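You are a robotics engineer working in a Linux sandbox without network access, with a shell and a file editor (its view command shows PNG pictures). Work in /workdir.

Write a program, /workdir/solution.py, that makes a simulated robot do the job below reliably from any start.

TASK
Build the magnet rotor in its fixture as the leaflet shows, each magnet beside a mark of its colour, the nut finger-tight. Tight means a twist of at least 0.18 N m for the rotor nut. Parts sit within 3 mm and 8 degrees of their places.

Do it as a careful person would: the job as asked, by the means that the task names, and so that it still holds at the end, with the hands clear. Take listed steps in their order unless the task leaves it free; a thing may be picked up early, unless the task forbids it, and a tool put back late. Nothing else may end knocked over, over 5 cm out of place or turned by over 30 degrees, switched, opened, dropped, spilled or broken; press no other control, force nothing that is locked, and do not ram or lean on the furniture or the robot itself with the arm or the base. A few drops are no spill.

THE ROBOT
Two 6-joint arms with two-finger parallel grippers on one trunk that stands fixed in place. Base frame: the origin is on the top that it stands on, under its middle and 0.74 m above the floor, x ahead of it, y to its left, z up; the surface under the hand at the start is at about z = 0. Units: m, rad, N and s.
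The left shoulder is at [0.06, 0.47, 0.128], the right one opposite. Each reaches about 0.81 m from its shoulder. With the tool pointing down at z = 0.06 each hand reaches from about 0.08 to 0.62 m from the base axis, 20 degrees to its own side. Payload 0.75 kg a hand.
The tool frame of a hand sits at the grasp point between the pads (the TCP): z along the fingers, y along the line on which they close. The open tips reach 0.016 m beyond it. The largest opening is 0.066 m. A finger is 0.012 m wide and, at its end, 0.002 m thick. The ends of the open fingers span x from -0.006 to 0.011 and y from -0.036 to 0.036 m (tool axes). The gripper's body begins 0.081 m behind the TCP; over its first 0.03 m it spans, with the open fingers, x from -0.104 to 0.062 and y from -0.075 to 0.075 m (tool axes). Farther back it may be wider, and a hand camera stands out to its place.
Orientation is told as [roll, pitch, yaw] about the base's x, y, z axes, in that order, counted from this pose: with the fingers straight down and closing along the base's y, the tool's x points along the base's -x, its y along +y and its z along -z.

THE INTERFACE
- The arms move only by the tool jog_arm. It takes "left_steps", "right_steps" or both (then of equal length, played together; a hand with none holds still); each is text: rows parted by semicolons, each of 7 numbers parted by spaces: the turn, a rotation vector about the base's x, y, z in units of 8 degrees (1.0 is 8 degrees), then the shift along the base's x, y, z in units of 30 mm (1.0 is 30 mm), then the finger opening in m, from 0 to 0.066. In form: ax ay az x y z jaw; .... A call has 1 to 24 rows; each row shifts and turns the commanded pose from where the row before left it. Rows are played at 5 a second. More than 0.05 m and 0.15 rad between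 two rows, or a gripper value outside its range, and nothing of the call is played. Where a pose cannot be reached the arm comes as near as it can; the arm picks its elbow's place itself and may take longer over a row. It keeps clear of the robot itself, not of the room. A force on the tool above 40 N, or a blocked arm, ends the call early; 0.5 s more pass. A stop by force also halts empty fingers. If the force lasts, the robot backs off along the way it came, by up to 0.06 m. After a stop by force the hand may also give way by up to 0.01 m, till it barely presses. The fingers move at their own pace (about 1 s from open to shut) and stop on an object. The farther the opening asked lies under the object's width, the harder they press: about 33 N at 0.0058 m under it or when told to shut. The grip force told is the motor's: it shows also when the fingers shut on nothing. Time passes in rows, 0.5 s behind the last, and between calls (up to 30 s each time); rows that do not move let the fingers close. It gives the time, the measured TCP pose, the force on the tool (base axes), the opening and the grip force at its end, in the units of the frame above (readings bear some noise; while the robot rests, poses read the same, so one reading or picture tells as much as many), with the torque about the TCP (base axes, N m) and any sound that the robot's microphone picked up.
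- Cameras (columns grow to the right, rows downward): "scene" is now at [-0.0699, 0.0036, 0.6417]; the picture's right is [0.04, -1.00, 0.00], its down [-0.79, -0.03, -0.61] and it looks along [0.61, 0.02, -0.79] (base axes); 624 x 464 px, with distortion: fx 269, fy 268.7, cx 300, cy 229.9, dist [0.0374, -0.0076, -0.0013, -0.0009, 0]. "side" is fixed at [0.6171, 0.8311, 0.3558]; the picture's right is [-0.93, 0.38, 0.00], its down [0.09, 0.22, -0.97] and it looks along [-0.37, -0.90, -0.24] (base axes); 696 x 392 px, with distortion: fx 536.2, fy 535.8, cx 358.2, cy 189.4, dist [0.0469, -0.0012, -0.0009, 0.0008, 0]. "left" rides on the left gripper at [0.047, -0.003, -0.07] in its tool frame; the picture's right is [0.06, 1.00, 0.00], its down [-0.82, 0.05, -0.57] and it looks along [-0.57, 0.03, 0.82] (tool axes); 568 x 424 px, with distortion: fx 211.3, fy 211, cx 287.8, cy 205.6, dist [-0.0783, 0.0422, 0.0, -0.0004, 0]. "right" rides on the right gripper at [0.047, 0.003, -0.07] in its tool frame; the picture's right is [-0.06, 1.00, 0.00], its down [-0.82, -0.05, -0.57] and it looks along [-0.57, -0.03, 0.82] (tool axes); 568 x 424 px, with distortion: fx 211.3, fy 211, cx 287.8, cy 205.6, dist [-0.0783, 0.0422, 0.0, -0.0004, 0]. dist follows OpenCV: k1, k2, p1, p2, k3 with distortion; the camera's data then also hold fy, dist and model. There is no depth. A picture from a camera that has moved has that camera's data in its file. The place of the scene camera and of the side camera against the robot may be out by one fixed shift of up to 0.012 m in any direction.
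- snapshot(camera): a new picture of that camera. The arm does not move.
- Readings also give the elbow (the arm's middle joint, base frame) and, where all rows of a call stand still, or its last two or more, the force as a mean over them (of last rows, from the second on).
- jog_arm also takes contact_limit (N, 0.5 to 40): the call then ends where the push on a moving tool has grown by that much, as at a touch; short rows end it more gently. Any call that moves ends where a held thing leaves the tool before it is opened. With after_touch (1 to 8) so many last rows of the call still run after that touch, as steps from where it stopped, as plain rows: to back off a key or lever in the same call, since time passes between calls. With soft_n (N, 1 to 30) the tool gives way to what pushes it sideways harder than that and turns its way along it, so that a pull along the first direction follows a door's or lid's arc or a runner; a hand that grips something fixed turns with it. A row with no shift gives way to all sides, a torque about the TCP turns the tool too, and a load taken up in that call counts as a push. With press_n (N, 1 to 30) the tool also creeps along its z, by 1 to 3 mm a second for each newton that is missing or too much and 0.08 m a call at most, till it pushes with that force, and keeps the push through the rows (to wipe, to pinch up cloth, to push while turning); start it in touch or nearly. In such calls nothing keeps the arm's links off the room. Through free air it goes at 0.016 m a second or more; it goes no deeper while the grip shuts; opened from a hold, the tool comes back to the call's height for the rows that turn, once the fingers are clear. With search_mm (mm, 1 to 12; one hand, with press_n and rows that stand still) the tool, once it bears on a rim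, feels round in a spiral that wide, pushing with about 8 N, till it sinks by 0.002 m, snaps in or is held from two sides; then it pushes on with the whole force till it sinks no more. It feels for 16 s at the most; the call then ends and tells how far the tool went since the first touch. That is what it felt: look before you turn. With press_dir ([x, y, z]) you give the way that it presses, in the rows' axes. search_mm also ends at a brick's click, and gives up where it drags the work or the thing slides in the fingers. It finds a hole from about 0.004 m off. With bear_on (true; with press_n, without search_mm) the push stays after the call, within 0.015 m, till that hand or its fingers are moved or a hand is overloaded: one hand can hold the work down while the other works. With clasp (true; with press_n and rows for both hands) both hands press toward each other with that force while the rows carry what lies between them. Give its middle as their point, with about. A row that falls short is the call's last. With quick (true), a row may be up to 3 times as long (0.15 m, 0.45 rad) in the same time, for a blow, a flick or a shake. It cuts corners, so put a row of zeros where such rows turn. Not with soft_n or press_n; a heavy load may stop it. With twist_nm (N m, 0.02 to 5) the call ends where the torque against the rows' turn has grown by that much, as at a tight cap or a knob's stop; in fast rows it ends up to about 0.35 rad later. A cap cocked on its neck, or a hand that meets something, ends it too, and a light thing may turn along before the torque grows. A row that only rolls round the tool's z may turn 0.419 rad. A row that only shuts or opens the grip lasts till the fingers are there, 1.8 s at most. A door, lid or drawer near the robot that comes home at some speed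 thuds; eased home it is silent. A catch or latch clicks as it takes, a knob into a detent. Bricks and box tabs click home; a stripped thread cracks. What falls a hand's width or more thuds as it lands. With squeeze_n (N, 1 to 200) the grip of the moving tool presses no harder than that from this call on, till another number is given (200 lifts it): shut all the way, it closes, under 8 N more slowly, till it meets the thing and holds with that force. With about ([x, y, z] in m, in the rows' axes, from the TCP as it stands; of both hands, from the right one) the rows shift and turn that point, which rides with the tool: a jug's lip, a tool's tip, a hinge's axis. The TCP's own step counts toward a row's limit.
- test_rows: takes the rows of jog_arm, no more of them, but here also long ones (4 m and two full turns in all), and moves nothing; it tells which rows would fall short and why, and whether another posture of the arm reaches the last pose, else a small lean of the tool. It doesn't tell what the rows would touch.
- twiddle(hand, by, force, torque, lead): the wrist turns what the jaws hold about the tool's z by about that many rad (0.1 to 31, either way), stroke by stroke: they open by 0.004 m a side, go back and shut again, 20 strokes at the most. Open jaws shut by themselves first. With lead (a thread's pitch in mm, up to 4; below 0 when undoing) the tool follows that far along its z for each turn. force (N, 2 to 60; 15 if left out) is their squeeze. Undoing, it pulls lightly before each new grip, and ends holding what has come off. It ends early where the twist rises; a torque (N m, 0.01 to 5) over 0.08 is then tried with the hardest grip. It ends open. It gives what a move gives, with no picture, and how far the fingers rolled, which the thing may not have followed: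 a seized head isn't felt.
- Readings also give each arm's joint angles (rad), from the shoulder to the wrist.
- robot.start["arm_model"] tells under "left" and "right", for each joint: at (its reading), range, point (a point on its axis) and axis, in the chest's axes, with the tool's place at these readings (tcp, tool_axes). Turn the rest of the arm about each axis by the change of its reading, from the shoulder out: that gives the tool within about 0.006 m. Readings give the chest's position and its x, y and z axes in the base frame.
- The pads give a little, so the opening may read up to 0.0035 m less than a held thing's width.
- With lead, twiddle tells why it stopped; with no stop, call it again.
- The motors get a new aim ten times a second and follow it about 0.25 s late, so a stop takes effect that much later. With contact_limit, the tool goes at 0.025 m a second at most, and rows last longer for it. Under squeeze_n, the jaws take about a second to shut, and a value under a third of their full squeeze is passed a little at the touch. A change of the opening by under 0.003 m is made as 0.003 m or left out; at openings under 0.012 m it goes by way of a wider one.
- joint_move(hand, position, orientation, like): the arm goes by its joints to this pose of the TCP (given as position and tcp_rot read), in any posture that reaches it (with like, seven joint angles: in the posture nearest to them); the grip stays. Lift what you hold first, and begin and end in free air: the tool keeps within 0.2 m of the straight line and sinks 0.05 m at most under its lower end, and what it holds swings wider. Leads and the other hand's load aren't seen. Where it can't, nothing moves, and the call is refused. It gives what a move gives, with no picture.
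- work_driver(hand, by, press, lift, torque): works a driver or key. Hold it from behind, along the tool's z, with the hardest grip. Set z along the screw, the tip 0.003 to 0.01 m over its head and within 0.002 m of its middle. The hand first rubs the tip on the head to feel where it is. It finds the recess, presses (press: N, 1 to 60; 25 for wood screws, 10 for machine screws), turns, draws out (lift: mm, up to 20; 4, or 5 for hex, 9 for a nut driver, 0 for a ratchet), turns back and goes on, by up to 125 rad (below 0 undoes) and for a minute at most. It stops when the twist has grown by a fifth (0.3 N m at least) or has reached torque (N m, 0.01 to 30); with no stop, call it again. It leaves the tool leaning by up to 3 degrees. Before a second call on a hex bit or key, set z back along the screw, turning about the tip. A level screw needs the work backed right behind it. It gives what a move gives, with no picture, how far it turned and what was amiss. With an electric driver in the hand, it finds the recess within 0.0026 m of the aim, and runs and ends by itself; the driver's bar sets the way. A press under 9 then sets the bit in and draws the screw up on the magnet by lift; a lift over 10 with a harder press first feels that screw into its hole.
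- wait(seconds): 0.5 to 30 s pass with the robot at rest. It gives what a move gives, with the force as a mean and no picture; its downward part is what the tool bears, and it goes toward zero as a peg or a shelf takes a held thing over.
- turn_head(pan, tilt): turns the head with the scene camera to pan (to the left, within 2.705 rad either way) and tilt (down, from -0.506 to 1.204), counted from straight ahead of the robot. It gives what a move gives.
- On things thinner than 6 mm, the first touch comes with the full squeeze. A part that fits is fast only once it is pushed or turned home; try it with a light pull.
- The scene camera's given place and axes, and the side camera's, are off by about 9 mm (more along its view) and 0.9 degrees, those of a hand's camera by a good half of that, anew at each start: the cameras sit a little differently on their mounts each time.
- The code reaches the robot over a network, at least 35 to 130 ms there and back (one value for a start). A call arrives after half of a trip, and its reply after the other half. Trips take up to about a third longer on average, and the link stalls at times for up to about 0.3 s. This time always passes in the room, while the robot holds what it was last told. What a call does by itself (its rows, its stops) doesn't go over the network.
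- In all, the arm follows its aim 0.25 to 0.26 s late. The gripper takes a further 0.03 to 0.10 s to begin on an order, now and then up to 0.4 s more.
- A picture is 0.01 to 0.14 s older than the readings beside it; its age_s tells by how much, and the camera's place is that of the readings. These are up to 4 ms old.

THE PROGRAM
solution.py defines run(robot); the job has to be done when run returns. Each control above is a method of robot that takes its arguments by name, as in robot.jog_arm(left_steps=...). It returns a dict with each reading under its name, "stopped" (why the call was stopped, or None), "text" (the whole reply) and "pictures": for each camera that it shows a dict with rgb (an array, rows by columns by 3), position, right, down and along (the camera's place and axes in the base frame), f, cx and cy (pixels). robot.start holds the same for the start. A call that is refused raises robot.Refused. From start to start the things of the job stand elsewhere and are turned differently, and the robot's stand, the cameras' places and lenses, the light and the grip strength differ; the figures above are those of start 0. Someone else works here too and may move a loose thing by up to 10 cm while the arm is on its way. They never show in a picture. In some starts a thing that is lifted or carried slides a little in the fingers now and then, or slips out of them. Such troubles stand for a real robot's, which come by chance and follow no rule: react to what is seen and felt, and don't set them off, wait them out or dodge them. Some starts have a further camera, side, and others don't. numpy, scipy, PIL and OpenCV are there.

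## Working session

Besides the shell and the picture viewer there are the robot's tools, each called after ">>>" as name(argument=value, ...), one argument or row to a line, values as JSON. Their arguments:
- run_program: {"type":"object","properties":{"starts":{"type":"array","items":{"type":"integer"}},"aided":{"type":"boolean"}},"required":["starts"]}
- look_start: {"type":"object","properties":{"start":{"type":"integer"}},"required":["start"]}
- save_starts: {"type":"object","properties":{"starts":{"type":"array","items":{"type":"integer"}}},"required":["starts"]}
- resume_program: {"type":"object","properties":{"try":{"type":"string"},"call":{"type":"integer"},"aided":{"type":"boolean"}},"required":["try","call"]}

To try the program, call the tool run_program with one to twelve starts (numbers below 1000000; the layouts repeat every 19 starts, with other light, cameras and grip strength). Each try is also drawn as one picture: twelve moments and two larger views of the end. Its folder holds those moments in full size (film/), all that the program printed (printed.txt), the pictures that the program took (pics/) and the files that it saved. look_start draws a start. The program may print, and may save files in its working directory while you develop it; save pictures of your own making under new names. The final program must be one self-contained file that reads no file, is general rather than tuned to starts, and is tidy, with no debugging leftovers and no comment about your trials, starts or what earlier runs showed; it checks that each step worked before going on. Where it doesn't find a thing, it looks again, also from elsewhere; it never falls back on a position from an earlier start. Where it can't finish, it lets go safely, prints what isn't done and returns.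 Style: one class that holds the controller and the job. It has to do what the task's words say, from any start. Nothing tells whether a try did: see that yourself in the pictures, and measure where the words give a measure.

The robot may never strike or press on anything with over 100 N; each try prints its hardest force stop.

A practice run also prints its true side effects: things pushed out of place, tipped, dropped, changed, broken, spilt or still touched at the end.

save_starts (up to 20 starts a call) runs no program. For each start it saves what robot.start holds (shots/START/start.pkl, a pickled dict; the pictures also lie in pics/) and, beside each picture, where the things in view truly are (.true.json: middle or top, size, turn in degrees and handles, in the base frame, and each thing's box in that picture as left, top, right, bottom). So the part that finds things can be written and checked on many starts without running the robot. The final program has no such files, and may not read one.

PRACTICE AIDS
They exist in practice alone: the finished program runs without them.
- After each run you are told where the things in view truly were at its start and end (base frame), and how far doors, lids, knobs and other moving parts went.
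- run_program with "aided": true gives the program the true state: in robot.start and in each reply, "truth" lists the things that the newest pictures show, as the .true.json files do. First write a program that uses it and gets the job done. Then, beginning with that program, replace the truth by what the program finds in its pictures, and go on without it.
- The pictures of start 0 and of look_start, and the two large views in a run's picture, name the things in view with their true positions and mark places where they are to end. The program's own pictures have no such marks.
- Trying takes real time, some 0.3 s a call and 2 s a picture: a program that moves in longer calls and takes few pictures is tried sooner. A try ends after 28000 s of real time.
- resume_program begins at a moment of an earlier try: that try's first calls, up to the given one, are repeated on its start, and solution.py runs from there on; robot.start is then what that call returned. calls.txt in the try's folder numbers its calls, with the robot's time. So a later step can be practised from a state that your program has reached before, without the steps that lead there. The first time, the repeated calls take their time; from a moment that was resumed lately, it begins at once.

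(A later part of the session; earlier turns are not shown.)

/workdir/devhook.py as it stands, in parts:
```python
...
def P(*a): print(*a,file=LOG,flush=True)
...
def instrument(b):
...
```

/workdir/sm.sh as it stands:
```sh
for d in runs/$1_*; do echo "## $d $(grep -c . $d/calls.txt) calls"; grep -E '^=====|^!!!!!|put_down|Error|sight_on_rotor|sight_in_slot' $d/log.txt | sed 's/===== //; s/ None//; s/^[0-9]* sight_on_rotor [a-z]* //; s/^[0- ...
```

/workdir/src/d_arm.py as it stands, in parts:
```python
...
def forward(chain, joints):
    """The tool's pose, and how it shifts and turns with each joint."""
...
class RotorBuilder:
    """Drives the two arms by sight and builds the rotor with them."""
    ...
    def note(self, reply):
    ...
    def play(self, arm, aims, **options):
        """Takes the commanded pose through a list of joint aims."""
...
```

```bash
cd /workdir && sh sm.sh 023; cut -c1-260 runs/023_start0/log.txt | sed -n '20,90p'
```

```text
## runs/023_start0 242 calls
shaft;h -1.2;core;174 put_down;!!!!! the core is no longer where it was ['fetch', 'pick_loose', 'take'];core;270 put_down;!!!!! the right arm was stopped: stopped in row 3 (right hand): the force on the tool passed its limit at 40 N (the readings are from after the stop); the commanded pose is now the measured one ['mount', 'travel', 'glide', 'play'];

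## runs/023_start1 653 calls
shaft;h -0.2;core;h -0.9;red 1;257 put_down;h 0.0;red 3;h 0.0;red 5;h 0.0;blue 0;h 0.0;blue 2;h 0.0;blue 4;h 0.0;ring;h -2.4;nut;!!!!! the left arm cannot reach [ 0.105 -0.064  0.074] ['fetch', 'pick_loose', 'take', 'let_go', 'glide', 'track'];nut;!!!!! the left arm was stopped: stopped in row 18 (left hand): the arm was blocked; the commanded pose is now the measured one ['fetch', 'survey', 'overviews', 'park', 'travel', 'glide', 'play'];nut;!!!!! the left arm was stopped: stopped in row 18 (left hand): the force on the tool passed its limit at 40 N (the readings are from after the stop); the commanded pose is now the measured one ['fetch', 'survey', 'overviews', 'park', 'travel', 'glide', 'play'];nut;!!!!! the left arm was stopped: stopped in row 4 (left hand): the force on the tool passed its limit at 56 N (the readings are from after the stop); the commanded pose is now the measured one ['fetch', 'pick_loose', 'take', 'settle', 'glide', 'play'];

## runs/023_start2 805 calls
shaft;h -0.8;core;h -1.1;red 1;h 0.0;red 3;h 0.0;red 5;h 0.0;blue 0;h 0.0;blue 2;!!!!! the right arm was stopped: stopped in row 6 (right hand): the held thing left the tool; the commanded pose is now the measured one ['fetch', 'pick_magnet', 'take', 'glide', 'play'];blue 2;h 0.0;blue 4;h 0.0;ring;h -2.0;nut;h 10.0;h 9.2;h 8.8;h 7.9;h 7.0;h 6.2;h 5.5;h 4.9;h 4.2;h 3.0;h 2.6;h 1.3;h 0.4;

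## runs/023_start3 966 calls
shaft;h -1.5;core;h -1.7;red 1;h 0.0;red 3;315 put_down;h 0.0;red 5;433 put_down;h 0.0;blue 0;h 0.0;blue 2;632 put_down;h 0.0;blue 4;767 put_down;h 0.0;ring;h -2.1;nut;!!!!! the right arm was stopped: stopped in row 7 (right hand): the held thing left the tool; the commanded pose is now the measured one ['fetch', 'pick_loose', 'take', 'glide', 'play'];nut;1012 put_down;h 10.3;h 9.1;h 7.5;h 6.4;h 5.0;h 3.4;h 2.3;h 1.1;h 1.4;

## runs/023_start4 277 calls
shaft;100 put_down;h -0.2;core;!!!!! the left arm was stopped: stopped in row 6 (left hand): the held thing left the tool; the commanded pose is now the measured one ['fetch', 'put_down;core;!!!!! the left arm was stopped: stopped in row 6 (left hand): the held thing left the tool; the commanded pose is now the measured one ['fetch', 'put_down;

## runs/023_start5 746 calls
shaft;h -0.3;core;h -0.8;red 1;h 0.0;red 3;h 0.0;red 5;h 0.0;blue 0;h 0.0;blue 2;h 0.0;blue 4;h 0.0;ring;h -2.3;nut;671 put_down;h 9.8;h 9.0;h 8.0;h 6.4;h 5.2;h 3.9;h 1.4;h 1.1;h 0.6;

54 sight #14 r shaft_edges q0.90 [ 0.5 -0.5  0.4] [-0. -0. -0.]
54 find_key -120 True
54 plan_pick shaft right direct=True lean 0
64 sight #15 r shaft_edges q0.90 [ 0.9 -0.1  0.2] [ 0. -0.  0.]
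66 sight #16 r shaft_edges q0.93 [-0.   0.1  0.2] [-0. -0. -0.]
66 sink None (-0.0,0.1,3.4|4) F5 e1.93
68 sink None (-0.0,0.1,3.4|4) (0.7,0.5,0.6|4) (0.3,-0.1,-0.2|5) F5 e1.94
72 held #17 shaft q0.88 w15.3 [-0.2  0.  -0.1] [ 0.4 -0.  10. ]
78 held #18 shaft q0.91 w15.3 [-0.1 -0.1  0.1] [-0.1  0.  -0. ]
78 sight #19 r rotor_edges0() q0.96 [0.1 0.2 0. ] [-0.   0.1  0. ]
80 held #20 shaft q0.91 w15.3 [-0. -0. -0.] [-0. -0. -0.]
80 sight #21 r rotor_edges0() q0.97 [0.1 0.  0.1] [ 0.2  0.  -0.1]
83 sink shaft (0.8,0.2,35.5|3) (-0.2,0.2,33.1|2) (-0.5,0.7,30.8|1) (-0.4,0.7,30.0|2) F2 e1.68
87 held #22 shaft q0.93 w15.3 [ 0.1 -0.   0.2] [-0.  -0.1 -0. ]
87 sight #23 r rotor_edges0() q0.97 [ 0.  -0.1  0.1] [-0.2 -0.1  0.1]
88 held #24 shaft q0.93 w15.3 [-0.1  0.  -0.2] [ 0.   0.1 -0. ]
88 sight #25 r rotor_edges0() q0.96 [0.2 0.2 0.1] [-0.3 -0.1  0. ]
93 sink shaft (1.0,-0.8,35.0|-0) (0.6,-1.1,33.4|-0) (0.9,-0.2,32.7|3) (-0.0,0.6,31.0|3) (-0.0,0.6,29.4|3) F4 e1.67
97 sink shaft (-0.0,0.6,29.4|3) (-0.5,-0.6,27.1|3) (-0.5,-0.4,26.3|2) (-0.5,-0.5,24.8|4) (0.2,-0.1,22.4|6) F6 e1.69
104 sink shaft (0.2,-0.1,22.4|6) (1.7,0.8,21.9|10) (2.5,-0.2,15.4|3) (1.5,-0.4,11.0|3) (0.8,-0.3,6.8|2) (0.4,-0.4,3.3|2) (0.2,-0.3,-1.1|2) (0.3,-0.4,-1.7|8) F8 e1.73
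110 sight #26 r rotor_edges01 q0.95 [-0.3 -0.6  0.2] [-0.1  0.   0. ]
110 sight_on_rotor shaft h -1.2
===== core None
119 survey fixture[ 214 -110] tray[ 174 -324] stand[194  56] core[262  60] ring[288 198] nut[ 202 -208]
119 plan_pick core left direct=False lean 0
129 travel miss [-0.3  0.1 -5. ]
129 sight #27 l rotor_edges1() q0.92 [-6.   4.4  0.9] [ 0.  -0.   0.3]
133 sight #28 l core_edges q1.00 [2.9 0.3 0. ] [-0. -0. -1.]
133 plan_pick core left direct=False lean 0
139 sight #29 l core_edges q1.00 [-1.2 -0.4  0. ] [ 0.  -0.  -0.2]
140 sight #30 l core_edges q0.95 [ 0.1  0.1 -0.2] [-0.  -0.1  0. ]
146 sink None (-0.8,0.5,25.8|3) (-0.7,-0.5,23.1|4) (-0.1,-1.2,19.8|4) (-0.3,-1.0,16.1|4) (-0.7,-0.4,11.6|4) (-0.5,0.7,5.1|4) F5 e1.59
150 sink None (-0.5,0.7,5.1|4) (-0.3,0.5,4.4|4) (-0.1,0.3,2.9|5) (0.2,-0.4,1.0|4) (0.6,-1.0,-0.7|4) F4 e1.60
153 held #31 core q0.97 w58.0 [-0.   0.2  0.4] [-0.  -0.  -0.1]
160 held #32 core q0.97 w58.0 [ 0.1 -0.  -0. ] [-0.  -0.1  0. ]
168 sink core (0.6,-0.8,9.5|-1) (0.2,-0.3,7.2|-2) (0.3,-0.6,5.6|-2) (0.4,-0.7,3.8|-1) (0.1,0.1,0.7|-1) (0.2,-0.5,0.1|4) (0.2,-0.5,0.1|7) F14 e1.07
174 put_down {'ring': array([288., 198.]), 'nut': array([ 202., -208.]), 'core': array([340.,  -0.])}
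184 survey fixture[ 214 -110] tray[ 174 -324] stand[194  56] core[330   0] ring[288 198] nut[ 202 -208]
184 plan_pick core right direct=True lean 0
191 sight #33 r core_edges q1.00 [0.2 1.4 1.4] [ 0.1  0.1 -0. ]
191 plan_pick core right direct=True lean 0
197 sight #34 r core_edges q0.07 NONE [339.   11.5  -5.6] [ 0.2  1.2 52.9]
!!!!! the core is no longer where it was ['fp2', 'fit_part', 'fetch', 'pick_loose', 'take']
===== core None
214 survey fixture[ 214 -110] tray[ 174 -324] stand[194  56] core[378  28] ring[288 198] nut[ 202 -208]
214 plan_pick core left direct=False lean 0
224 travel miss [-0.4  1.3 -8.6]
224 sight #35 l core_edges q1.00 [-0.5 -2.4  0.5] [-0.   0.1 -0.6]
224 plan_pick core left direct=False lean 0
231 sight #36 l core_edges q0.98 [-0.5 -0.8 -0. ] [ 0.   0.  -0.2]
233 sight #37 l core_edges q0.98 [-0.1  0.1  0.1] [-0.  0. -0.]
238 sink None (-0.1,1.1,24.2|1) (0.8,-0.3,21.3|3) (0.9,-1.0,18.0|4) (-0.1,0.9,12.8|4) (0.2,0.6,9.8|3) (0.6,0.1,7.6|4) F4 e1.01
242 sink None (0.6,0.1,7.6|4) (0.5,-0.3,6.7|4) (1.0,-0.4,4.6|3) (0.9,-0.6,2.9|4) (0.1,-0.4,0.5|3) F4 e1.02
246 held #38 core q0.99 w57.3 [-0.  -0.3 -0.2] [-0.4 -0.   0. ]
253 held #39 core q0.98 w57.3 [-0.   0.1  0. ] [ 0.  0. -0.]
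263 sink core (1.6,0.1,11.0|-2) (1.7,-0.3,8.9|-1) (1.8,-0.0,7.3|-0) (1.6,-0.0,5.6|-2) (1.3,0.5,3.1|-1) (1.5,0.1,1.5|-1) (1.4,0.0,0.2|4) (1.4,0.0,0.3|5) (1.7,-0.4,0.2|9) F11 e1.05
270 put_down {'ring': array([288., 198.]), 'nut': array([ 202., -208.]), 'core': array([342.,  -0.])}
279 survey fixture[ 214 -110] tray[ 174 -324] stand[194  56] core[330   0] ring[288 198] nut[ 202 -208]
279 plan_pick core right direct=True lean 0
286 sight #40 r core_edges q1.00 [ 1.  -0.6 -0.1] [-0.  -0.1  0.4]
286 plan_pick core right direct=True lean 0
294 sight #41 r core_edges q1.00 [-1.9 -0.7 -0. ] [ 0.  -0.1 -0.1]
296 sight #42 r core_edges q0.99 [ 0.1 -0.1 -0. ] [-0.  0.  0.]
301 sink None (0.2,1.4,28.1|4) (0.4,1.5,23.5|4) (-0.9,-0.0,17.5|3) (-0.7,0.0,14.7|4) (-0.5,0.0,11.2|4) (-0.2,0.6,8.4|4) F5 e0.89
305 sink None (-0.2,0.6,8.4|4) (-0.9,-0.4,4.8|4) (-0.6,0.0,4.3|5) (-0.6,0.1,2.2|4) (-0.8,-0.1,-0.4|3) F5 e0.90
309 held #43 core q1.00 w57.8 [-0.2 -0.1 -0.2] [0.  0.  0.1]
!!!!! the right arm was stopped: stopped in row 3 (right hand): the force on the tool passed its limit at 40 N (the readings are from after the stop); the commanded pose is now the measured one ['fp2', 'fit_part', 'mount', 'g', 'travel', 'glide', 'play']
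Traceback (most recent call last):
  File "solution.py", line 1571, in run
    try: b.build()
         ~~~~~~~^^
```

View /workdir/runs/023_start0/film.png

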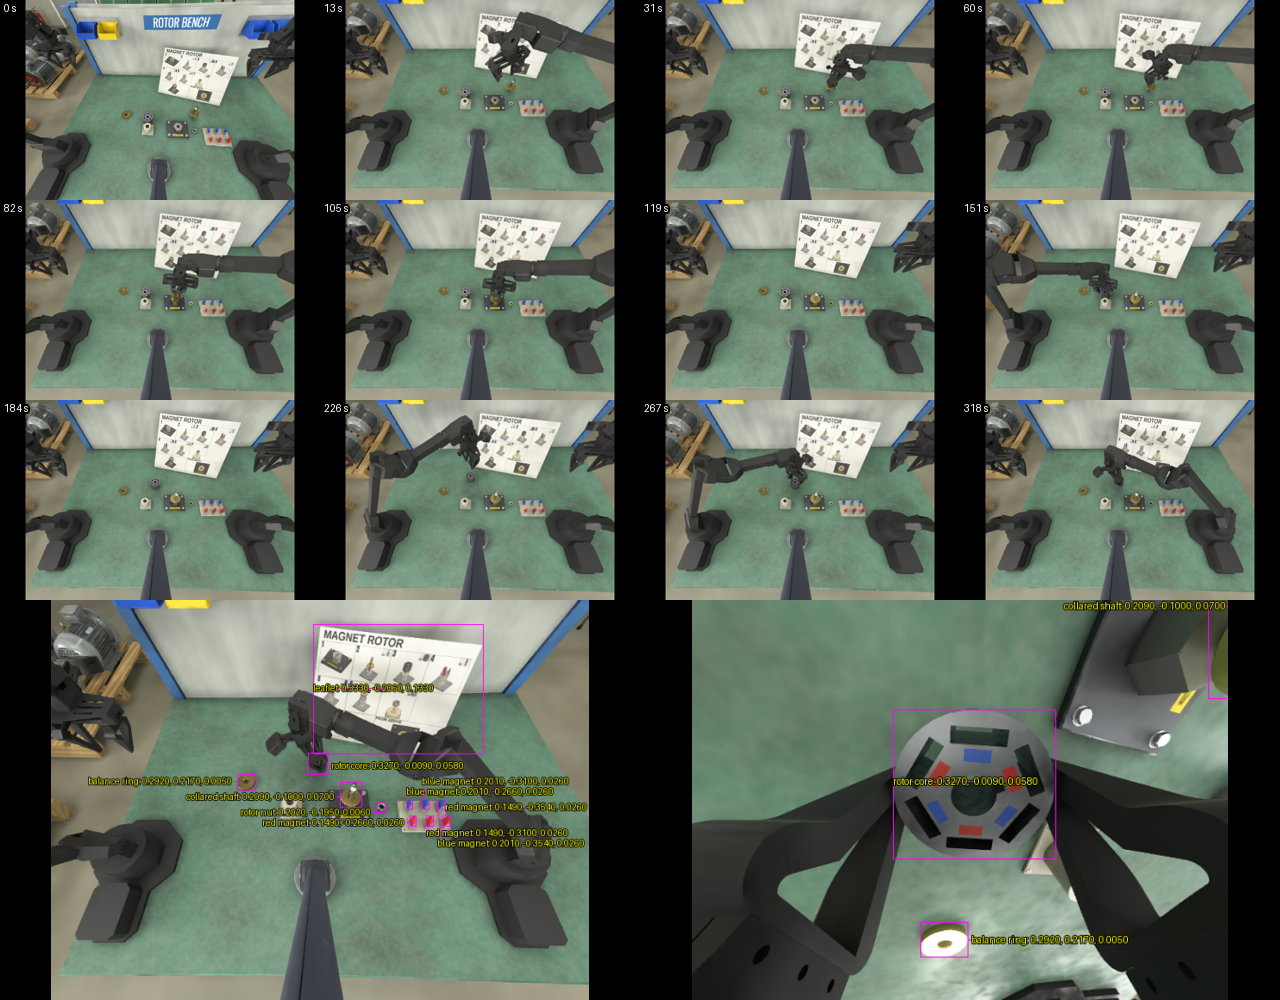

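```bash
cd /workdir && tail -12 runs/023_start0/calls.txt | cut -c1-700; ls runs/023_start0; tail -25 runs/023_start0/log.txt | cut -c1-200; cat runs/023_start0/printed.txt | tail -12 | cut -c1-300
```

```text
231 303.2 s jog_arm
232 304.2 s jog_arm
233 305.2 s jog_arm
234 306.7 s jog_arm
235 308.7 s jog_arm
236 308.8 s snapshot
237 311.3 s jog_arm
238 312.4 s jog_arm
239 314.0 s jog_arm
240 315.3 s jog_arm
241 316.9 s jog_arm
242 318.2 s jog_arm
calls.txt
film
film.png
log.txt
pics
printed.txt
solution.py
views.pkl
233 sight #37 l core_edges q0.98 [-0.1  0.1  0.1] [-0.  0. -0.]
238 sink None (-0.1,1.1,24.2|1) (0.8,-0.3,21.3|3) (0.9,-1.0,18.0|4) (-0.1,0.9,12.8|4) (0.2,0.6,9.8|3) (0.6,0.1,7.6|4) F4 e1.01
242 sink None (0.6,0.1,7.6|4) (0.5,-0.3,6.7|4) (1.0,-0.4,4.6|3) (0.9,-0.6,2.9|4) (0.1,-0.4,0.5|3) F4 e1.02
246 held #38 core q0.99 w57.3 [-0.  -0.3 -0.2] [-0.4 -0.   0. ]
253 held #39 core q0.98 w57.3 [-0.   0.1  0. ] [ 0.  0. -0.]
263 sink core (1.6,0.1,11.0|-2) (1.7,-0.3,8.9|-1) (1.8,-0.0,7.3|-0) (1.6,-0.0,5.6|-2) (1.3,0.5,3.1|-1) (1.5,0.1,1.5|-1) (1.4,0.0,0.2|4) (1.4,0.0,0.3|5) (1.7,-0.4,0.2|9) F11 e1.05
270 put_down {'ring': array([288., 198.]), 'nut': array([ 202., -208.]), 'core': array([342.,  -0.])}
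279 survey fixture[ 214 -110] tray[ 174 -324] stand[194  56] core[330   0] ring[288 198] nut[ 202 -208]
279 plan_pick core right direct=True lean 0
286 sight #40 r core_edges q1.00 [ 1.  -0.6 -0.1] [-0.  -0.1  0.4]
286 plan_pick core right direct=True lean 0
294 sight #41 r core_edges q1.00 [-1.9 -0.7 -0. ] [ 0.  -0.1 -0.1]
296 sight #42 r core_edges q0.99 [ 0.1 -0.1 -0. ] [-0.  0.  0.]
301 sink None (0.2,1.4,28.1|4) (0.4,1.5,23.5|4) (-0.9,-0.0,17.5|3) (-0.7,0.0,14.7|4) (-0.5,0.0,11.2|4) (-0.2,0.6,8.4|4) F5 e0.89
305 sink None (-0.2,0.6,8.4|4) (-0.9,-0.4,4.8|4) (-0.6,0.0,4.3|5) (-0.6,0.1,2.2|4) (-0.8,-0.1,-0.4|3) F5 e0.90
309 held #43 core q1.00 w57.8 [-0.2 -0.1 -0.2] [0.  0.  0.1]
!!!!! the right arm was stopped: stopped in row 3 (right hand): the force on the tool passed its limit at 40 N (the readings are from after the stop); the commanded pose is now the measured one ['fp2'
Traceback (most recent call last):
  File "solution.py", line 1571, in run
    try: b.build()
         ~~~~~~~^^
  File "solution.py", line 1492, in build
    raise Trouble(f"the {name} could not be fitted")
<run_path>.Trouble: the core could not be fitted

the core is no longer where it was
the right arm was stopped: stopped in row 3 (right hand): the force on the tool passed its limit at 40 N (the readings are from after the stop); the commanded pose is now the measured one
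the right arm was stopped: stopped in row 3 (right hand): the force on the tool passed its limit at 40 N (the readings are from after the stop); the commanded pose is now the measured one
the right arm was stopped: stopped in row 3 (right hand): the force on the tool passed its limit at 40 N (the readings are from after the stop); the commanded pose is now the measured one
FAILED line 1571, in run
    try: b.build()
         ~~~~~~~^^
  File "solution.py", line 1492, in build
    raise Trouble(f"the {name} could not be fitted")
<run_path>.Trouble: the core could not be fitted
```

```bash
cd /workdir && cat dv.py resume.py d9.py build.py
```

```text
# dev helpers on top of the program's sources
import glob,pickle
exec(compile(''.join(open(_f).read() for _f in sorted(glob.glob('/workdir/src/[a-z]_*.py'))),'src','exec'))
np.set_printoptions(suppress=True,linewidth=200)
def load(run): return pickle.load(open(f'/workdir/runs/{run}/log.pkl','rb'))
def fmt(M): v=gap(np.eye(4),M); return f'{np.round(v[:3]*1e3,2)} {np.round(v[3:]/DEG,2)}'
def grid(ims,cols):
    h=max(i.shape[0] for i in ims);w=max(i.shape[1] for i in ims)
    ims=[cv2.copyMakeBorder(i,0,h-i.shape[0],0,w-i.shape[1],0) for i in ims]
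    while len(ims)%cols: ims.append(ims[0]*0)
    return np.vstack([np.hstack(ims[i:i+cols]) for i in range(0,len(ims),cols)])
def show(view,items,S=3,pad=8,size=None,txt=None):
    """items: list of (frame, model)"""
    im=cv2.resize(view.image[...,::-1].clip(0,255).astype(np.uint8),None,fx=S,fy=S,interpolation=cv2.INTER_CUBIC); U=[]
    for k,(fr,model) in enumerate(items):
        E=model(apply(inverse(fr),view.pose[:3,3])); u=project(view,apply(fr,E[:,:3])); ok=in_sight(view,u); U.append(u[ok] if ok.any() else u)
        for p in u[ok]: cv2.circle(im,tuple(np.round(((p+.5)*S-.5)*16).astype(int)),14,[(255,0,255),(255,255,0),(0,255,255)][k%3],-1,cv2.LINE_AA,4)
    if pad is not None:
        U=np.vstack(U); lo=(np.clip(U.min(0)-pad,0,400)*S).astype(int); hi=(np.maximum(U.max(0)+pad,lo/S+20)*S).astype(int); im=im[lo[1]:hi[1],lo[0]:hi[0]]
    if size: im=cv2.resize(im,None,fx=size/max(im.shape[:2]),fy=size/max(im.shape[:2]),interpolation=cv2.INTER_AREA)
    im=np.ascontiguousarray(im)
    if txt: cv2.putText(im,txt,(2,13),0,.45,(255,255,255),1)
    return im
def bundle(views,model,par,free,reaches=(3,2,1.5,1.5),doubt=None):
    """views: [view,frame]; model(par,eye)"""
    n0=len(free)
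    for reach in reaches:
        obs=[]
        for v,fr in views:
            eye=apply(inverse(fr),v.pose[:3,3]); obs.append((eye,*trace(v,fr,model(par,eye),reach)))
        def f(j,xp,xv):
            p=dict(par); p.update({k:par[k]+xp[i] for i,k in enumerate(free)}); eye,q,n,ok,_=obs[j]
            return ((project(views[j][0],apply(views[j][1]@twist(xv),model(p,eye)[ok,:3]))-q[ok])*n[ok]).sum(1)
        x=np.zeros(n0+6*len(views)); Js=[]
        for j in range(len(views)):
            r=f(j,x[:n0],np.zeros(6)); Js.append((r,np.array([(f(j,u[:n0]*1e-6,u[n0:]*1e-6)-r)/1e-6 for u in np.eye(n0+6)]).T,np.r_[np.arange(n0),n0+6*j+np.arange(6)]))
        for it in range(8):
            H=np.diag(np.r_[np.full(n0,1e3),np.tile(np.array(doubt if doubt is not None else [1]*6,float)**-2,len(views))]); g=H@x; R=[]
            for r,J,ix in Js:
                r=r+J@x[ix]; w=1/(1+(r/(reach/4))**2); H[np.ix_(ix,ix)]+=J.T@(J*w[:,None]); g[ix]+=J.T@(w*r); R.append(r)
            x-=np.linalg.solve(H,g)
        for i,k in enumerate(free): par[k]+=x[i]
        for j,v in enumerate(views): v[1]=v[1]@twist(x[n0+6*j:][:6])
    print('med',np.median(np.abs(np.concatenate(R))).round(3),{k:round(float(par[k])*1e3,2) for k in par})
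def rectify(view,frame,half,res):
    g=[np.arange(-h,h+res/2,res) for h in half]; A,B=np.meshgrid(-g[0],-g[1],indexing='ij')
    return np.ascontiguousarray(sample(view.image,project(view,apply(frame,np.stack([A,B,0*A],-1))))[...,::-1].clip(0,255).astype(np.uint8))
def plot(series,title='',size=(420,230)):
    w,h=size; im=np.full((h,w,3),255,np.uint8); S=[np.asarray(s,float) for s in series]
    lo=min(s.min() for s in S); hi=max(s.max() for s in S)+1e-9
    st=10**np.floor(np.log10((hi-lo)/2)); st*=[1,2,5][int((hi-lo)/st>6)+int((hi-lo)/st>12)]
    Yp=lambda v:(h-8-(v-lo)/(hi-lo)*(h-24))
    for g in np.arange(np.ceil(lo/st)*st,hi,st): cv2.line(im,(0,int(Yp(g))),(w,int(Yp(g))),(220,220,220)); cv2.putText(im,f'{g:.3g}',(0,int(Yp(g))),0,.35,(0,0,0))
    for s,c in zip(S,[(0,0,0),(0,0,255),(255,0,0),(0,160,0)]):
        p=np.c_[30+np.arange(len(s))*(w-34)/max(len(s)-1,1),Yp(s)].astype(np.int32); cv2.polylines(im,[p],False,c)
        for q in p: cv2.circle(im,tuple(q),2,c,-1)
    cv2.putText(im,title,(40,12),0,.45,(0,0,0)); return im
def views(run):
    out=[]
    for tag,d,fr in pickle.load(open(glob.glob(f'/workdir/runs/{run}'+'*'*(run[-1]!='/'))[0]+'/views.pkl','rb')):
        v=SimpleNamespace(**d); v.image=v.image.astype(np.float32); v.light=v.image**GAMMA; out.append((tag,v,fr))
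    return out
def resumed(robot,mounted):
    robot.start.setdefault('pictures',{})
    for side in ('left','right'): robot.start['pictures'][side]=robot.snapshot(camera=side)['pictures'][side]
    b=RotorBuilder(robot); instrument(b); b.note(robot.wait(seconds=0.5))
    for arm in b.arms: b.park(arm); b.calibrate_camera(arm)
    return b
def resumed(robot,mounted):
    robot.start.setdefault('pictures',{})
    for side in ('left','right'): robot.start['pictures'][side]=robot.snapshot(camera=side)['pictures'][side]
    b=RotorBuilder(robot); instrument(b); b.note(robot.wait(seconds=0.5))
    for arm in b.arms: b.park(arm); b.calibrate_camera(arm)
    return b
def run(robot):
    b=resumed(robot,0)
    try:
        b.places={'fixture':np.array([.278,-.038,0]),'tray':np.array([.247,-.241,0])}
        for arm in b.arms: arm.errors[12:14]=b.places['fixture'][:2]
        b.note(robot.turn_head(pan=0,tilt=1.1)); b.leaflet=leaflet_distance(to_view(robot.snapshot(camera="scene")["pictures"]["scene"]))
        b.mounted=[n for n,_ in STEPS[:-1]]; b.slots=list(range(6))
        b.survey('nut'); b.fit_part('nut')
    except Exception: P(traceback.format_exc()[-900:]); print('FAILED',traceback.format_exc()[-200:])
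    finally: dump()
import glob,sys
# usage: build.py [devfile]  -> solution.py
s=''.join(open(f).read() for f in sorted(glob.glob('/workdir/src/[a-z]_*.py')))
if len(sys.argv)>1: s+='\n\n'+open('/workdir/devhook.py').read()+'\n'+open(sys.argv[1]).read()
open('/workdir/solution.py','w').write(s.rstrip()+'\n')
```

```bash
cd /workdir && cat > d10.py <<'EOF'
def run(robot):
    robot.start.setdefault('pictures',{})
    for side in ('left','right'): robot.start['pictures'][side]=robot.snapshot(camera=side)['pictures'][side]
    r=robot.wait(seconds=0.5)
    robot.start.update({k:v for k,v in r.items() if k!='pictures'})
    def show(tag,r): P(tag,np.round(r['right_position'],4),np.round(r['right_joint angles'],3),r['right_wrist_force'],r['right_moment'],r['stopped'])
    show('start',r)
    def mv(x,y,z,n):
        r=robot.jog_arm(right_steps=';'.join([f'0 0 0 {x/30} {y/30} {z/30} 0']*n)); show(f'{x},{y},{z} x{n}',r)
    for _ in range(6): mv(0,0,2,2)
    mv(0,0,8,4)
    mv(0,0,-4,4)
    mv(-2,-4,0,3)
    mv(0,0,4,4)
    mv(2,4,0,3)
    mv(0,0,-4,4)
    mv(-2,-4,4,6)
    mv(0,0,8,6)
EOF
python build.py d10.py
```

```text
(no output)
```

>>> resume_program(
  try="023_start0",
  call=236,
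  aided=true,
)

```text
start 0: the program ran to its end; ended at 328 s after 17 calls; force stops 2, the hardest at 40 N; side effects: pm core is still touched; picture: runs/024_start0/film.png
truly, at the start (base frame, m): collared shaft middle [0.295, -0.2, 0.06], turned -121.0 degrees; rotor core middle [0.263, 0.075, 0.02], turned -37.0 degrees; red magnet middle [0.149, -0.266, 0.026], turned -90.0 degrees; blue magnet middle [0.201, -0.266, 0.026], turned -90.0 degrees; red magnet middle [0.149, -0.31, 0.026], turned -90.0 degrees; blue magnet middle [0.201, -0.31, 0.026], turned -90.0 degrees; red magnet middle [0.149, -0.354, 0.026], turned -90.0 degrees; blue magnet middle [0.201, -0.354, 0.026], turned -90.0 degrees; balance ring middle [0.292, 0.217, 0.005], turned 112.0 degrees; rotor nut middle [0.202, -0.195, 0.006], turned -6.0 degrees; leaflet middle [0.533, -0.206, 0.133], turned -105.0 degrees
truly, at the end (base frame, m): collared shaft middle [0.209, -0.1, 0.07], turned -91.0 degrees; rotor core middle [0.33, 0.008, 0.083], turned -37.0 degrees; red magnet middle [0.149, -0.266, 0.026], turned -90.0 degrees; blue magnet middle [0.201, -0.266, 0.026], turned -90.0 degrees; red magnet middle [0.149, -0.31, 0.026], turned -90.0 degrees; blue magnet middle [0.201, -0.31, 0.026], turned -90.0 degrees; red magnet middle [0.149, -0.354, 0.026], turned -90.0 degrees; blue magnet middle [0.201, -0.354, 0.026], turned -90.0 degrees; balance ring middle [0.292, 0.217, 0.005], turned 112.0 degrees; rotor nut middle [0.202, -0.195, 0.006], turned -6.0 degrees; leaflet middle [0.533, -0.206, 0.133], turned -105.0 degrees
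```

```bash
cd /workdir && cat runs/024_start0/log.txt | cut -c1-220
```

```text
start [0.3308 0.0187 0.0515] [ 1.068  0.836  0.     0.848 -0.01   1.468 -0.955] [-2.4, -6.5, -9.2] [0.26, -0.18, 0.02] None
0,0,2 x2 [0.3305 0.0182 0.0534] [ 1.068  0.836  0.     0.843 -0.01   1.478 -0.955] [-1.6, -4.8, -10.0] [0.24, -0.18, 0.02] None
0,0,2 x2 [0.3307 0.0184 0.0566] [ 1.068  0.834  0.     0.833 -0.01   1.489 -0.955] [-2.0, -4.2, -10.3] [0.24, -0.18, 0.03] None
0,0,2 x2 [0.3304 0.0182 0.0602] [ 1.07   0.834  0.     0.822 -0.01   1.501 -0.955] [-1.9, -3.9, -10.7] [0.25, -0.21, 0.02] None
0,0,2 x2 [0.3302 0.0181 0.0646] [ 1.07   0.833  0.     0.81  -0.01   1.515 -0.955] [-0.8, -3.3, -11.1] [0.22, -0.21, 0.01] None
0,0,2 x2 [0.3305 0.0192 0.07  ] [ 1.07   0.833  0.     0.792 -0.01   1.531 -0.955] [-1.6, -4.3, -10.8] [0.29, -0.18, 0.0] None
0,0,2 x2 [0.3303 0.0189 0.0744] [ 1.07   0.833  0.     0.778 -0.01   1.546 -0.955] [-2.6, -3.9, -11.0] [0.24, -0.16, -0.01] None
0,0,8 x4 [0.3314 0.0208 0.1156] [ 1.07   0.829  0.     0.648 -0.01   1.662 -0.955] [-8.9, -16.3, -9.7] [0.21, -0.16, -0.01] None
0,0,-4 x4 [0.332  0.022  0.0997] [ 1.07   0.831  0.     0.696 -0.01   1.611 -0.955] [7.9, 13.7, -1.1] [-0.23, 0.1, -0.03] None
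-2,-4,0 x3 [0.3269 0.0118 0.0704] [ 1.07   0.827  0.     0.801 -0.012  1.562 -0.955] [-5.5, -10.7, -6.2] [0.22, 0.0, 0.01] stopped in row 3 (right hand): the force on the tool passed its limit at 40 N (the readings are f
0,0,4 x4 [0.3251 0.0091 0.0772] [ 1.07   0.827  0.     0.78  -0.012  1.6   -0.955] [-5.0, -7.3, -10.6] [0.25, -0.2, 0.03] None
2,4,0 x3 [0.3322 0.0216 0.0879] [ 1.07   0.895  0.     0.616 -0.012  1.676 -0.955] [-11.7, -22.6, -8.7] [0.24, -0.17, 0.01] None
0,0,-4 x4 [0.3328 0.0231 0.0713] [ 1.07   0.906  0.     0.649 -0.012  1.634 -0.955] [5.1, 7.9, -1.0] [-0.23, 0.11, 0.02] None
-2,-4,4 x6 [0.3271 0.0126 0.0458] [ 1.07   0.908  0.     0.735 -0.01   1.604 -0.955] [-10.5, -19.8, -7.0] [0.26, -0.12, 0.01] stopped in row 4 (right hand): the force on the tool passed its limit at 40 N (the readings ar
0,0,8 x6 [0.3275 0.0137 0.0952] [ 1.07   0.92   0.     0.545 -0.01   1.778 -0.956] [-12.4, -21.9, -9.4] [0.28, -0.15, -0.01] None
```

```bash
cd /workdir && cat > d10.py <<'EOF'
def run(robot):
    robot.start.setdefault('pictures',{})
    for side in ('left','right'): robot.start['pictures'][side]=robot.snapshot(camera=side)['pictures'][side]
    b=RotorBuilder(robot); instrument(b); b.note(robot.wait(seconds=0.5)); arm=b.arms[0]; arm.jaw=0; arm.aim=arm.joints.copy(); a0=arm.aim.copy()
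    def show(tag):
        J=forward(arm.chain,arm.joints)[1]; tau=J.T@np.r_[arm.force,b.last['right_moment']]
        P(tag,np.round(arm.read[:3,3]*1e3,1),np.round(arm.joints[[1,2,4]],3),'lead',np.round((arm.aim-arm.joints)[[1,2,4]],3),'tau',np.round(tau[[1,2,4]],2),'F',arm.force,(b.stopped or '')[:20])
    def mv(d2,d3,n=1):
        try: b.play(arm,[arm.aim+np.array([0,d2,d3,0,-d2-d3,0])*(k+1)/n for k in list(range(n))+[n-1]])
        except Trouble: pass
        show(f'{d2:+.3f} {d3:+.3f}')
    show('start')
    for _ in range(8): mv(-0.01,0)
    mv(-0.1,0,4)
    for _ in range(8): mv(0.01,0)
    for _ in range(5): mv(0,0.008)
    mv(0,0.15,4)
    for _ in range(5): mv(0,-0.008)
    mv(-0.2,0,6); mv(0.03,0); mv(0,0.35,6)
    mv(-0.2,0.4,8)
    mv(-0.2,0.4,8)
    for _ in range(6): mv(0.008,0)
    mv(0.2,-0.4,8);mv(0.2,-0.4,8);mv(0.2,-0.4,8);mv(0.1,-0.2,4)
    try:
        b.note(robot.joint_move(hand='right',position=[0.25,-0.2,0.2],orientation=b.last['right_tcp_rot'])); show('jm'); P(b.last['text'][:300])
    except Exception as e: P(e)
EOF
python build.py d10.py
```

```text
(no output)
```

>>> resume_program(
  try="023_start0",
  call=236,
  aided=true,
)

```text
start 0: the program ran to its end; ended at 365 s after 47 calls; force stops 4, the hardest at 45 N; side effects: pm core is still touched; picture: runs/025_start0/film.png
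truly, at the start (base frame, m): collared shaft middle [0.295, -0.2, 0.06], turned -121.0 degrees; rotor core middle [0.263, 0.075, 0.02], turned -37.0 degrees; red magnet middle [0.149, -0.266, 0.026], turned -90.0 degrees; blue magnet middle [0.201, -0.266, 0.026], turned -90.0 degrees; red magnet middle [0.149, -0.31, 0.026], turned -90.0 degrees; blue magnet middle [0.201, -0.31, 0.026], turned -90.0 degrees; red magnet middle [0.149, -0.354, 0.026], turned -90.0 degrees; blue magnet middle [0.201, -0.354, 0.026], turned -90.0 degrees; balance ring middle [0.292, 0.217, 0.005], turned 112.0 degrees; rotor nut middle [0.202, -0.195, 0.006], turned -6.0 degrees; leaflet middle [0.533, -0.206, 0.133], turned -105.0 degrees
truly, at the end (base frame, m): collared shaft middle [0.21, -0.1, 0.07], turned -87.0 degrees; rotor core middle [0.258, -0.206, 0.201], turned -171.0 degrees; red magnet middle [0.149, -0.266, 0.026], turned -90.0 degrees; blue magnet middle [0.201, -0.266, 0.026], turned -90.0 degrees; red magnet middle [0.149, -0.31, 0.026], turned -90.0 degrees; blue magnet middle [0.201, -0.31, 0.026], turned -90.0 degrees; red magnet middle [0.149, -0.354, 0.026], turned -90.0 degrees; blue magnet middle [0.201, -0.354, 0.026], turned -90.0 degrees; balance ring middle [0.292, 0.217, 0.005], turned 112.0 degrees; rotor nut middle [0.206, -0.175, 0.006], turned -15.0 degrees; leaflet middle [0.533, -0.206, 0.133], turned -105.0 degrees
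```

```bash
cd /workdir && cat runs/025_start0/log.txt | cut -c1-220
```

```text
start [330.9  18.7  51.4] [0.837 0.846 1.469] lead [0. 0. 0.] tau [5.87 3.86 0.6 ] F [ -2.8  -3.7 -10.4] 
-0.010 +0.000 [329.7  17.   52. ] [0.837 0.845 1.48 ] lead [-0.01   0.001 -0.002] tau [ 5.43  2.07 -1.04] F [  1.9   2.8 -10.8] 
-0.010 +0.000 [329.3  16.1  54.8] [0.831 0.846 1.486] lead [-0.014 -0.     0.003] tau [ 4.5  -0.2  -2.86] F [  6.6  10.8 -10.3] 
-0.010 +0.000 [328.2  14.5  58.4] [0.824 0.847 1.497] lead [-0.017 -0.001  0.001] tau [ 5.67  1.37 -1.93] F [  3.9   6.6 -11.8] 
-0.010 +0.000 [327.5  13.8  65.5] [0.812 0.846 1.507] lead [-0.015 -0.     0.002] tau [ 4.84  0.32 -2.56] F [  4.9   9.7 -10.6] 
-0.010 +0.000 [327.   12.5  71.8] [0.801 0.846 1.517] lead [-0.013 -0.     0.001] tau [ 5.59  0.87 -2.43] F [  5.9   8.4 -11.8] 
-0.010 +0.000 [326.1  11.5  75.7] [0.797 0.839 1.532] lead [-0.02   0.007 -0.004] tau [ 6.44  2.28 -1.44] F [  2.1   4.8 -12.8] 
-0.010 +0.000 [325.3  10.1  81.7] [0.787 0.839 1.543] lead [-0.019  0.007 -0.005] tau [ 6.44  2.35 -1.37] F [  1.8   4.8 -12.7] 
-0.010 +0.000 [325.    9.6  87.4] [0.78  0.833 1.554] lead [-0.022  0.013 -0.005] tau [ 5.59  0.96 -2.36] F [  5.6   8.3 -11.5] 
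-0.100 +0.000 [317.1  -4.3 143.9] [0.695 0.798 1.673] lead [-0.038  0.048 -0.025] tau [ 5.38  1.9  -1.39] F [  2.7   4.2 -10.6] 
+0.010 +0.000 [317.4  -3.4 145.4] [0.691 0.801 1.666] lead [-0.024  0.045 -0.027] tau [ 4.04  0.93 -1.29] F [ 3.   7.2 -6.8] 
+0.010 +0.000 [318.7  -0.9 145.3] [0.693 0.797 1.655] lead [-0.016  0.049 -0.026] tau [ 2.21  0.08 -1.1 ] F [ 4.1  5.6 -3.4] 
+0.010 +0.000 [319.5   0.4 145.7] [0.692 0.798 1.647] lead [-0.005  0.048 -0.028] tau [2.8 3.  1.7] F [-3.5 -6.1 -4.9] 
+0.010 +0.000 [320.9   2.7 145.7] [0.691 0.799 1.632] lead [ 0.006  0.047 -0.024] tau [ 0.38 -0.25 -0.36] F [ 1.3  2.9 -0.1] 
+0.010 +0.000 [321.6   4.1 141.1] [0.698 0.802 1.622] lead [ 0.009  0.044 -0.024] tau [2.15 2.59 1.55] F [-2.6 -6.9 -4. ] 
+0.010 +0.000 [322.5   5.7 137.1] [0.703 0.807 1.609] lead [ 0.014  0.039 -0.02 ] tau [ 0.33 -0.25 -0.34] F [ 1.9  2.3 -0.1] 
+0.010 +0.000 [323.2   6.6 129.1] [0.717 0.807 1.603] lead [ 0.01   0.039 -0.025] tau [2.51 3.06 1.95] F [-4.3 -7.1 -4.1] 
+0.010 +0.000 [324.4   9.3 125.9] [0.724 0.807 1.589] lead [ 0.014  0.039 -0.02 ] tau [0.64 0.25 0.03] F [ 1.7  0.4 -0.7] 
+0.000 +0.008 [324.2   8.8 120.7] [0.724 0.823 1.576] lead [ 0.013  0.031 -0.016] tau [ 0.51 -0.31 -0.45] F [ 1.7  3.5 -0.4] 
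+0.000 +0.008 [323.8   8.4 116.5] [0.726 0.834 1.568] lead [ 0.011  0.028 -0.016] tau [ 0.65 -0.94 -1.24] F [ 3.3  6.7 -0.9] 
+0.000 +0.008 [324.1   8.4 114.1] [0.727 0.841 1.561] lead [ 0.011  0.029 -0.016] tau [ 0.56 -1.05 -1.27] F [ 4.1  6.6 -0.7] 
+0.000 +0.008 [324.    8.7 112.4] [0.725 0.85  1.551] lead [ 0.013  0.028 -0.014] tau [ 0.66 -0.73 -1.  ] F [ 3.7  5.2 -0.9] 
+0.000 +0.008 [324.    8.7 110.3] [0.725 0.857 1.544] lead [ 0.012  0.029 -0.015] tau [ 0.94 -0.49 -0.86] F [ 2.5  5.5 -1.3] 
+0.000 +0.150 [320.9   2.4  58.7] [0.728 1.024 1.387] lead [ 0.009  0.012 -0.008] tau [ 1.35 -2.07 -2.46] F [ 6.4 11.9 -3.8] 
+0.000 -0.008 [320.6   2.   58.8] [0.727 1.025 1.388] lead [ 0.01   0.003 -0.001] tau [ 4.09  2.27 -0.17] F [-0.1 -0.9 -8.1] 
+0.000 -0.008 [320.    1.4  59.5] [0.728 1.02  1.398] lead [ 0.009 -0.    -0.003] tau [5.27 4.43 1.23] F [-3.5 -7.1 -9.4] 
+0.000 -0.008 [320.4   2.   62.7] [0.727 1.013 1.405] lead [ 0.011 -0.001 -0.002] tau [5.43 5.24 1.93] F [-5.9 -9.6 -9.3] 
+0.000 -0.008 [320.1   1.9  64. ] [0.727 1.008 1.412] lead [ 0.01  -0.004 -0.002] tau [5.49 4.82 1.5 ] F [-4.5 -8.  -9.7] 
+0.000 -0.008 [320.5   2.2  66.7] [0.726 1.001 1.418] lead [ 0.011 -0.005  0.   ] tau [4.92 4.38 1.37] F [-3.7 -7.9 -8.8] 
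-0.200 +0.000 [304.9 -24.8 164.8] [0.573 0.942 1.647] lead [-0.036  0.054 -0.028] tau [ 5.72  2.42 -1.12] F [  2.6   2.9 -11.6] 
+0.030 +0.000 [307.9 -19.9 165.1] [0.574 0.94  1.62 ] lead [-0.007  0.056 -0.031] tau [ 2.27  0.87 -0.28] F [ 0.7  2.8 -3.7] 
+0.000 +0.350 [297.3 -39.5  52.2] [0.564 1.34  1.251] lead [ 0.004  0.006 -0.012] tau [ 2.5  -3.24 -3.49] F [ 8.5 16.8 -7.4] 
-0.200 +0.400 [ 274.6 -102.6   52.2] [0.331 1.728 1.048] lead [ 0.036  0.018 -0.01 ] tau [-0.35 -6.25 -3.42] F [14.3 16.9 -0.9] 
-0.200 +0.400 [ 223.6 -179.7   33.9] [0.111 2.13  0.872] lead [ 0.057  0.016 -0.034] tau [-0.16 -3.41 -1.83] F [ 5.8  8.9 -1.7] 
+0.008 +0.000 [ 222.5 -178.4   33.5] [0.108 2.135 0.86 ] lead [ 0.067  0.011 -0.03 ] tau [-1.88 -3.94 -1.36] F [4.7 7.  4.3] 
+0.008 +0.000 [ 222.4 -178.3   33.5] [0.108 2.135 0.86 ] lead [ 0.075  0.011 -0.038] tau [-1.78 -2.22 -0.35] F [2.8 2.1 5.4] 
+0.008 +0.000 [ 222.5 -178.2   33.2] [0.108 2.136 0.857] lead [ 0.083  0.01  -0.043] tau [-3.86 -3.02  0.17] F [ 2.3  0.  12.7] 
+0.008 +0.000 [ 222.5 -177.6   32.1] [0.11  2.139 0.849] lead [ 0.089  0.007 -0.043] tau [-3.67 -2.18  0.55] F [ 0.4 -1.5 12.6] 
+0.008 +0.000 [ 223.4 -176.4   28.2] [0.121 2.14  0.833] lead [ 0.086  0.006 -0.034] tau [-3.27 -1.68  0.45] F [-0.2 -2.1 10.8] 
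+0.008 +0.000 [ 223.9 -176.3   27.5] [0.123 2.141 0.829] lead [ 0.093  0.005 -0.038] tau [-5.11 -2.49  0.96] F [-0.1 -3.6 17.6] 
+0.200 -0.400 [ 260.9 -123.3   25.3] [0.351 1.801 1.035] lead [0. 0. 0.] tau [ 0.37 -1.43 -0.93] F [ 3.6  4.6 -1.8] stopped in row 9 (ri
+0.200 -0.400 [ 259.4 -122.7   22.1] [0.395 1.745 1.116] lead [0. 0. 0.] tau [-1.71 -3.25 -1.01] F [5.1 6.8 3.5] stopped in row 4 (ri
+0.200 -0.400 [ 258.1 -121.5   20.6] [0.436 1.689 1.192] lead [0. 0. 0.] tau [-2.06 -3.45 -1.19] F [4.7 6.9 3.7] stopped in row 4 (ri
+0.100 -0.200 [ 258.1 -120.4   20.8] [0.477 1.627 1.276] lead [0. 0. 0.] tau [-2.52 -3.55 -1.11] F [4.5 6.7 4.7] stopped in row 4 (ri
jm [ 248.4 -199.8  183.6] [0.099 1.624 1.703] lead [ 0.378  0.003 -0.427] tau [ 3.45  1.77 -1.32] F [  1.4   2.  -10.8] 
time_s: 364.8
left_position: [0.2379, 0.4343, 0.2468]
left_tcp_rot: [0.065, 0.033, 0.01]
left_wrist_force: [0.3, 0.6, 0.4]
left_moment: [-0.01, 0.01, 0.01]
left_width: 0.0659
left_finger_force: 0.0
left_joint angles: [0.255, -0.555, 0.0, 2.019, -0.054, 1.726, 0.257]
left_elbow: [-0.0439, 0.4968, 0.4
```

```bash
cd /workdir && cat > d10.py <<'EOF'
def run(robot):
    def show(tag,r): P(tag,np.round(r['right_position'],4),np.round(r['right_joint angles'],3)[[1,3,5]],r['right_wrist_force'],r['time_s'],(r['stopped'] or '')[:150])
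    def mv(x,y,z,n,**k):
        r=robot.jog_arm(right_steps=';'.join([f'0 0 0 {x/30} {y/30} {z/30} 0']*n),**k); show(f'{x},{y},{z} x{n} {k}',r); return r
    mv(0,0,0,2)
    mv(0,0,8,6)
    mv(0,0,0,3)
    r=mv(0,0,-2,10,contact_limit=0.5); P(r['text'][-500:])
    mv(0,0,0,3)
    mv(0,0,2,10,contact_limit=0.5)
    mv(0,0,0,3)
    mv(0,0,8,3)
    for _ in range(10): mv(-.5,-1,0,2)
    mv(0,0,0,3)
    for _ in range(4): mv(-2,-4,0,2)
    mv(4,8,0,6)
    mv(-14,-26,0,6)
    mv(14,26,0,6)
    mv(-14,-26,14,6)
EOF
python build.py d10.py
```

```text
(no output)
```

>>> resume_program(
  try="023_start0",
  call=236,
  aided=true,
)

```text
start 0: the program ran to its end; ended at 339 s after 27 calls; force stops 2, the hardest at 40 N; side effects: pm core is still touched; picture: runs/026_start0/film.png
truly, at the start (base frame, m): collared shaft middle [0.295, -0.2, 0.06], turned -121.0 degrees; rotor core middle [0.263, 0.075, 0.02], turned -37.0 degrees; red magnet middle [0.149, -0.266, 0.026], turned -90.0 degrees; blue magnet middle [0.201, -0.266, 0.026], turned -90.0 degrees; red magnet middle [0.149, -0.31, 0.026], turned -90.0 degrees; blue magnet middle [0.201, -0.31, 0.026], turned -90.0 degrees; red magnet middle [0.149, -0.354, 0.026], turned -90.0 degrees; blue magnet middle [0.201, -0.354, 0.026], turned -90.0 degrees; balance ring middle [0.292, 0.217, 0.005], turned 112.0 degrees; rotor nut middle [0.202, -0.195, 0.006], turned -6.0 degrees; leaflet middle [0.533, -0.206, 0.133], turned -105.0 degrees
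truly, at the end (base frame, m): collared shaft middle [0.209, -0.1, 0.07], turned -91.0 degrees; rotor core middle [0.329, 0.006, 0.022], turned -41.0 degrees; red magnet middle [0.149, -0.266, 0.026], turned -90.0 degrees; blue magnet middle [0.201, -0.266, 0.026], turned -90.0 degrees; red magnet middle [0.149, -0.31, 0.026], turned -90.0 degrees; blue magnet middle [0.201, -0.31, 0.026], turned -90.0 degrees; red magnet middle [0.149, -0.354, 0.026], turned -90.0 degrees; blue magnet middle [0.201, -0.354, 0.026], turned -90.0 degrees; balance ring middle [0.292, 0.217, 0.005], turned 112.0 degrees; rotor nut middle [0.202, -0.195, 0.006], turned -6.0 degrees; leaflet middle [0.533, -0.206, 0.133], turned -105.0 degrees
```

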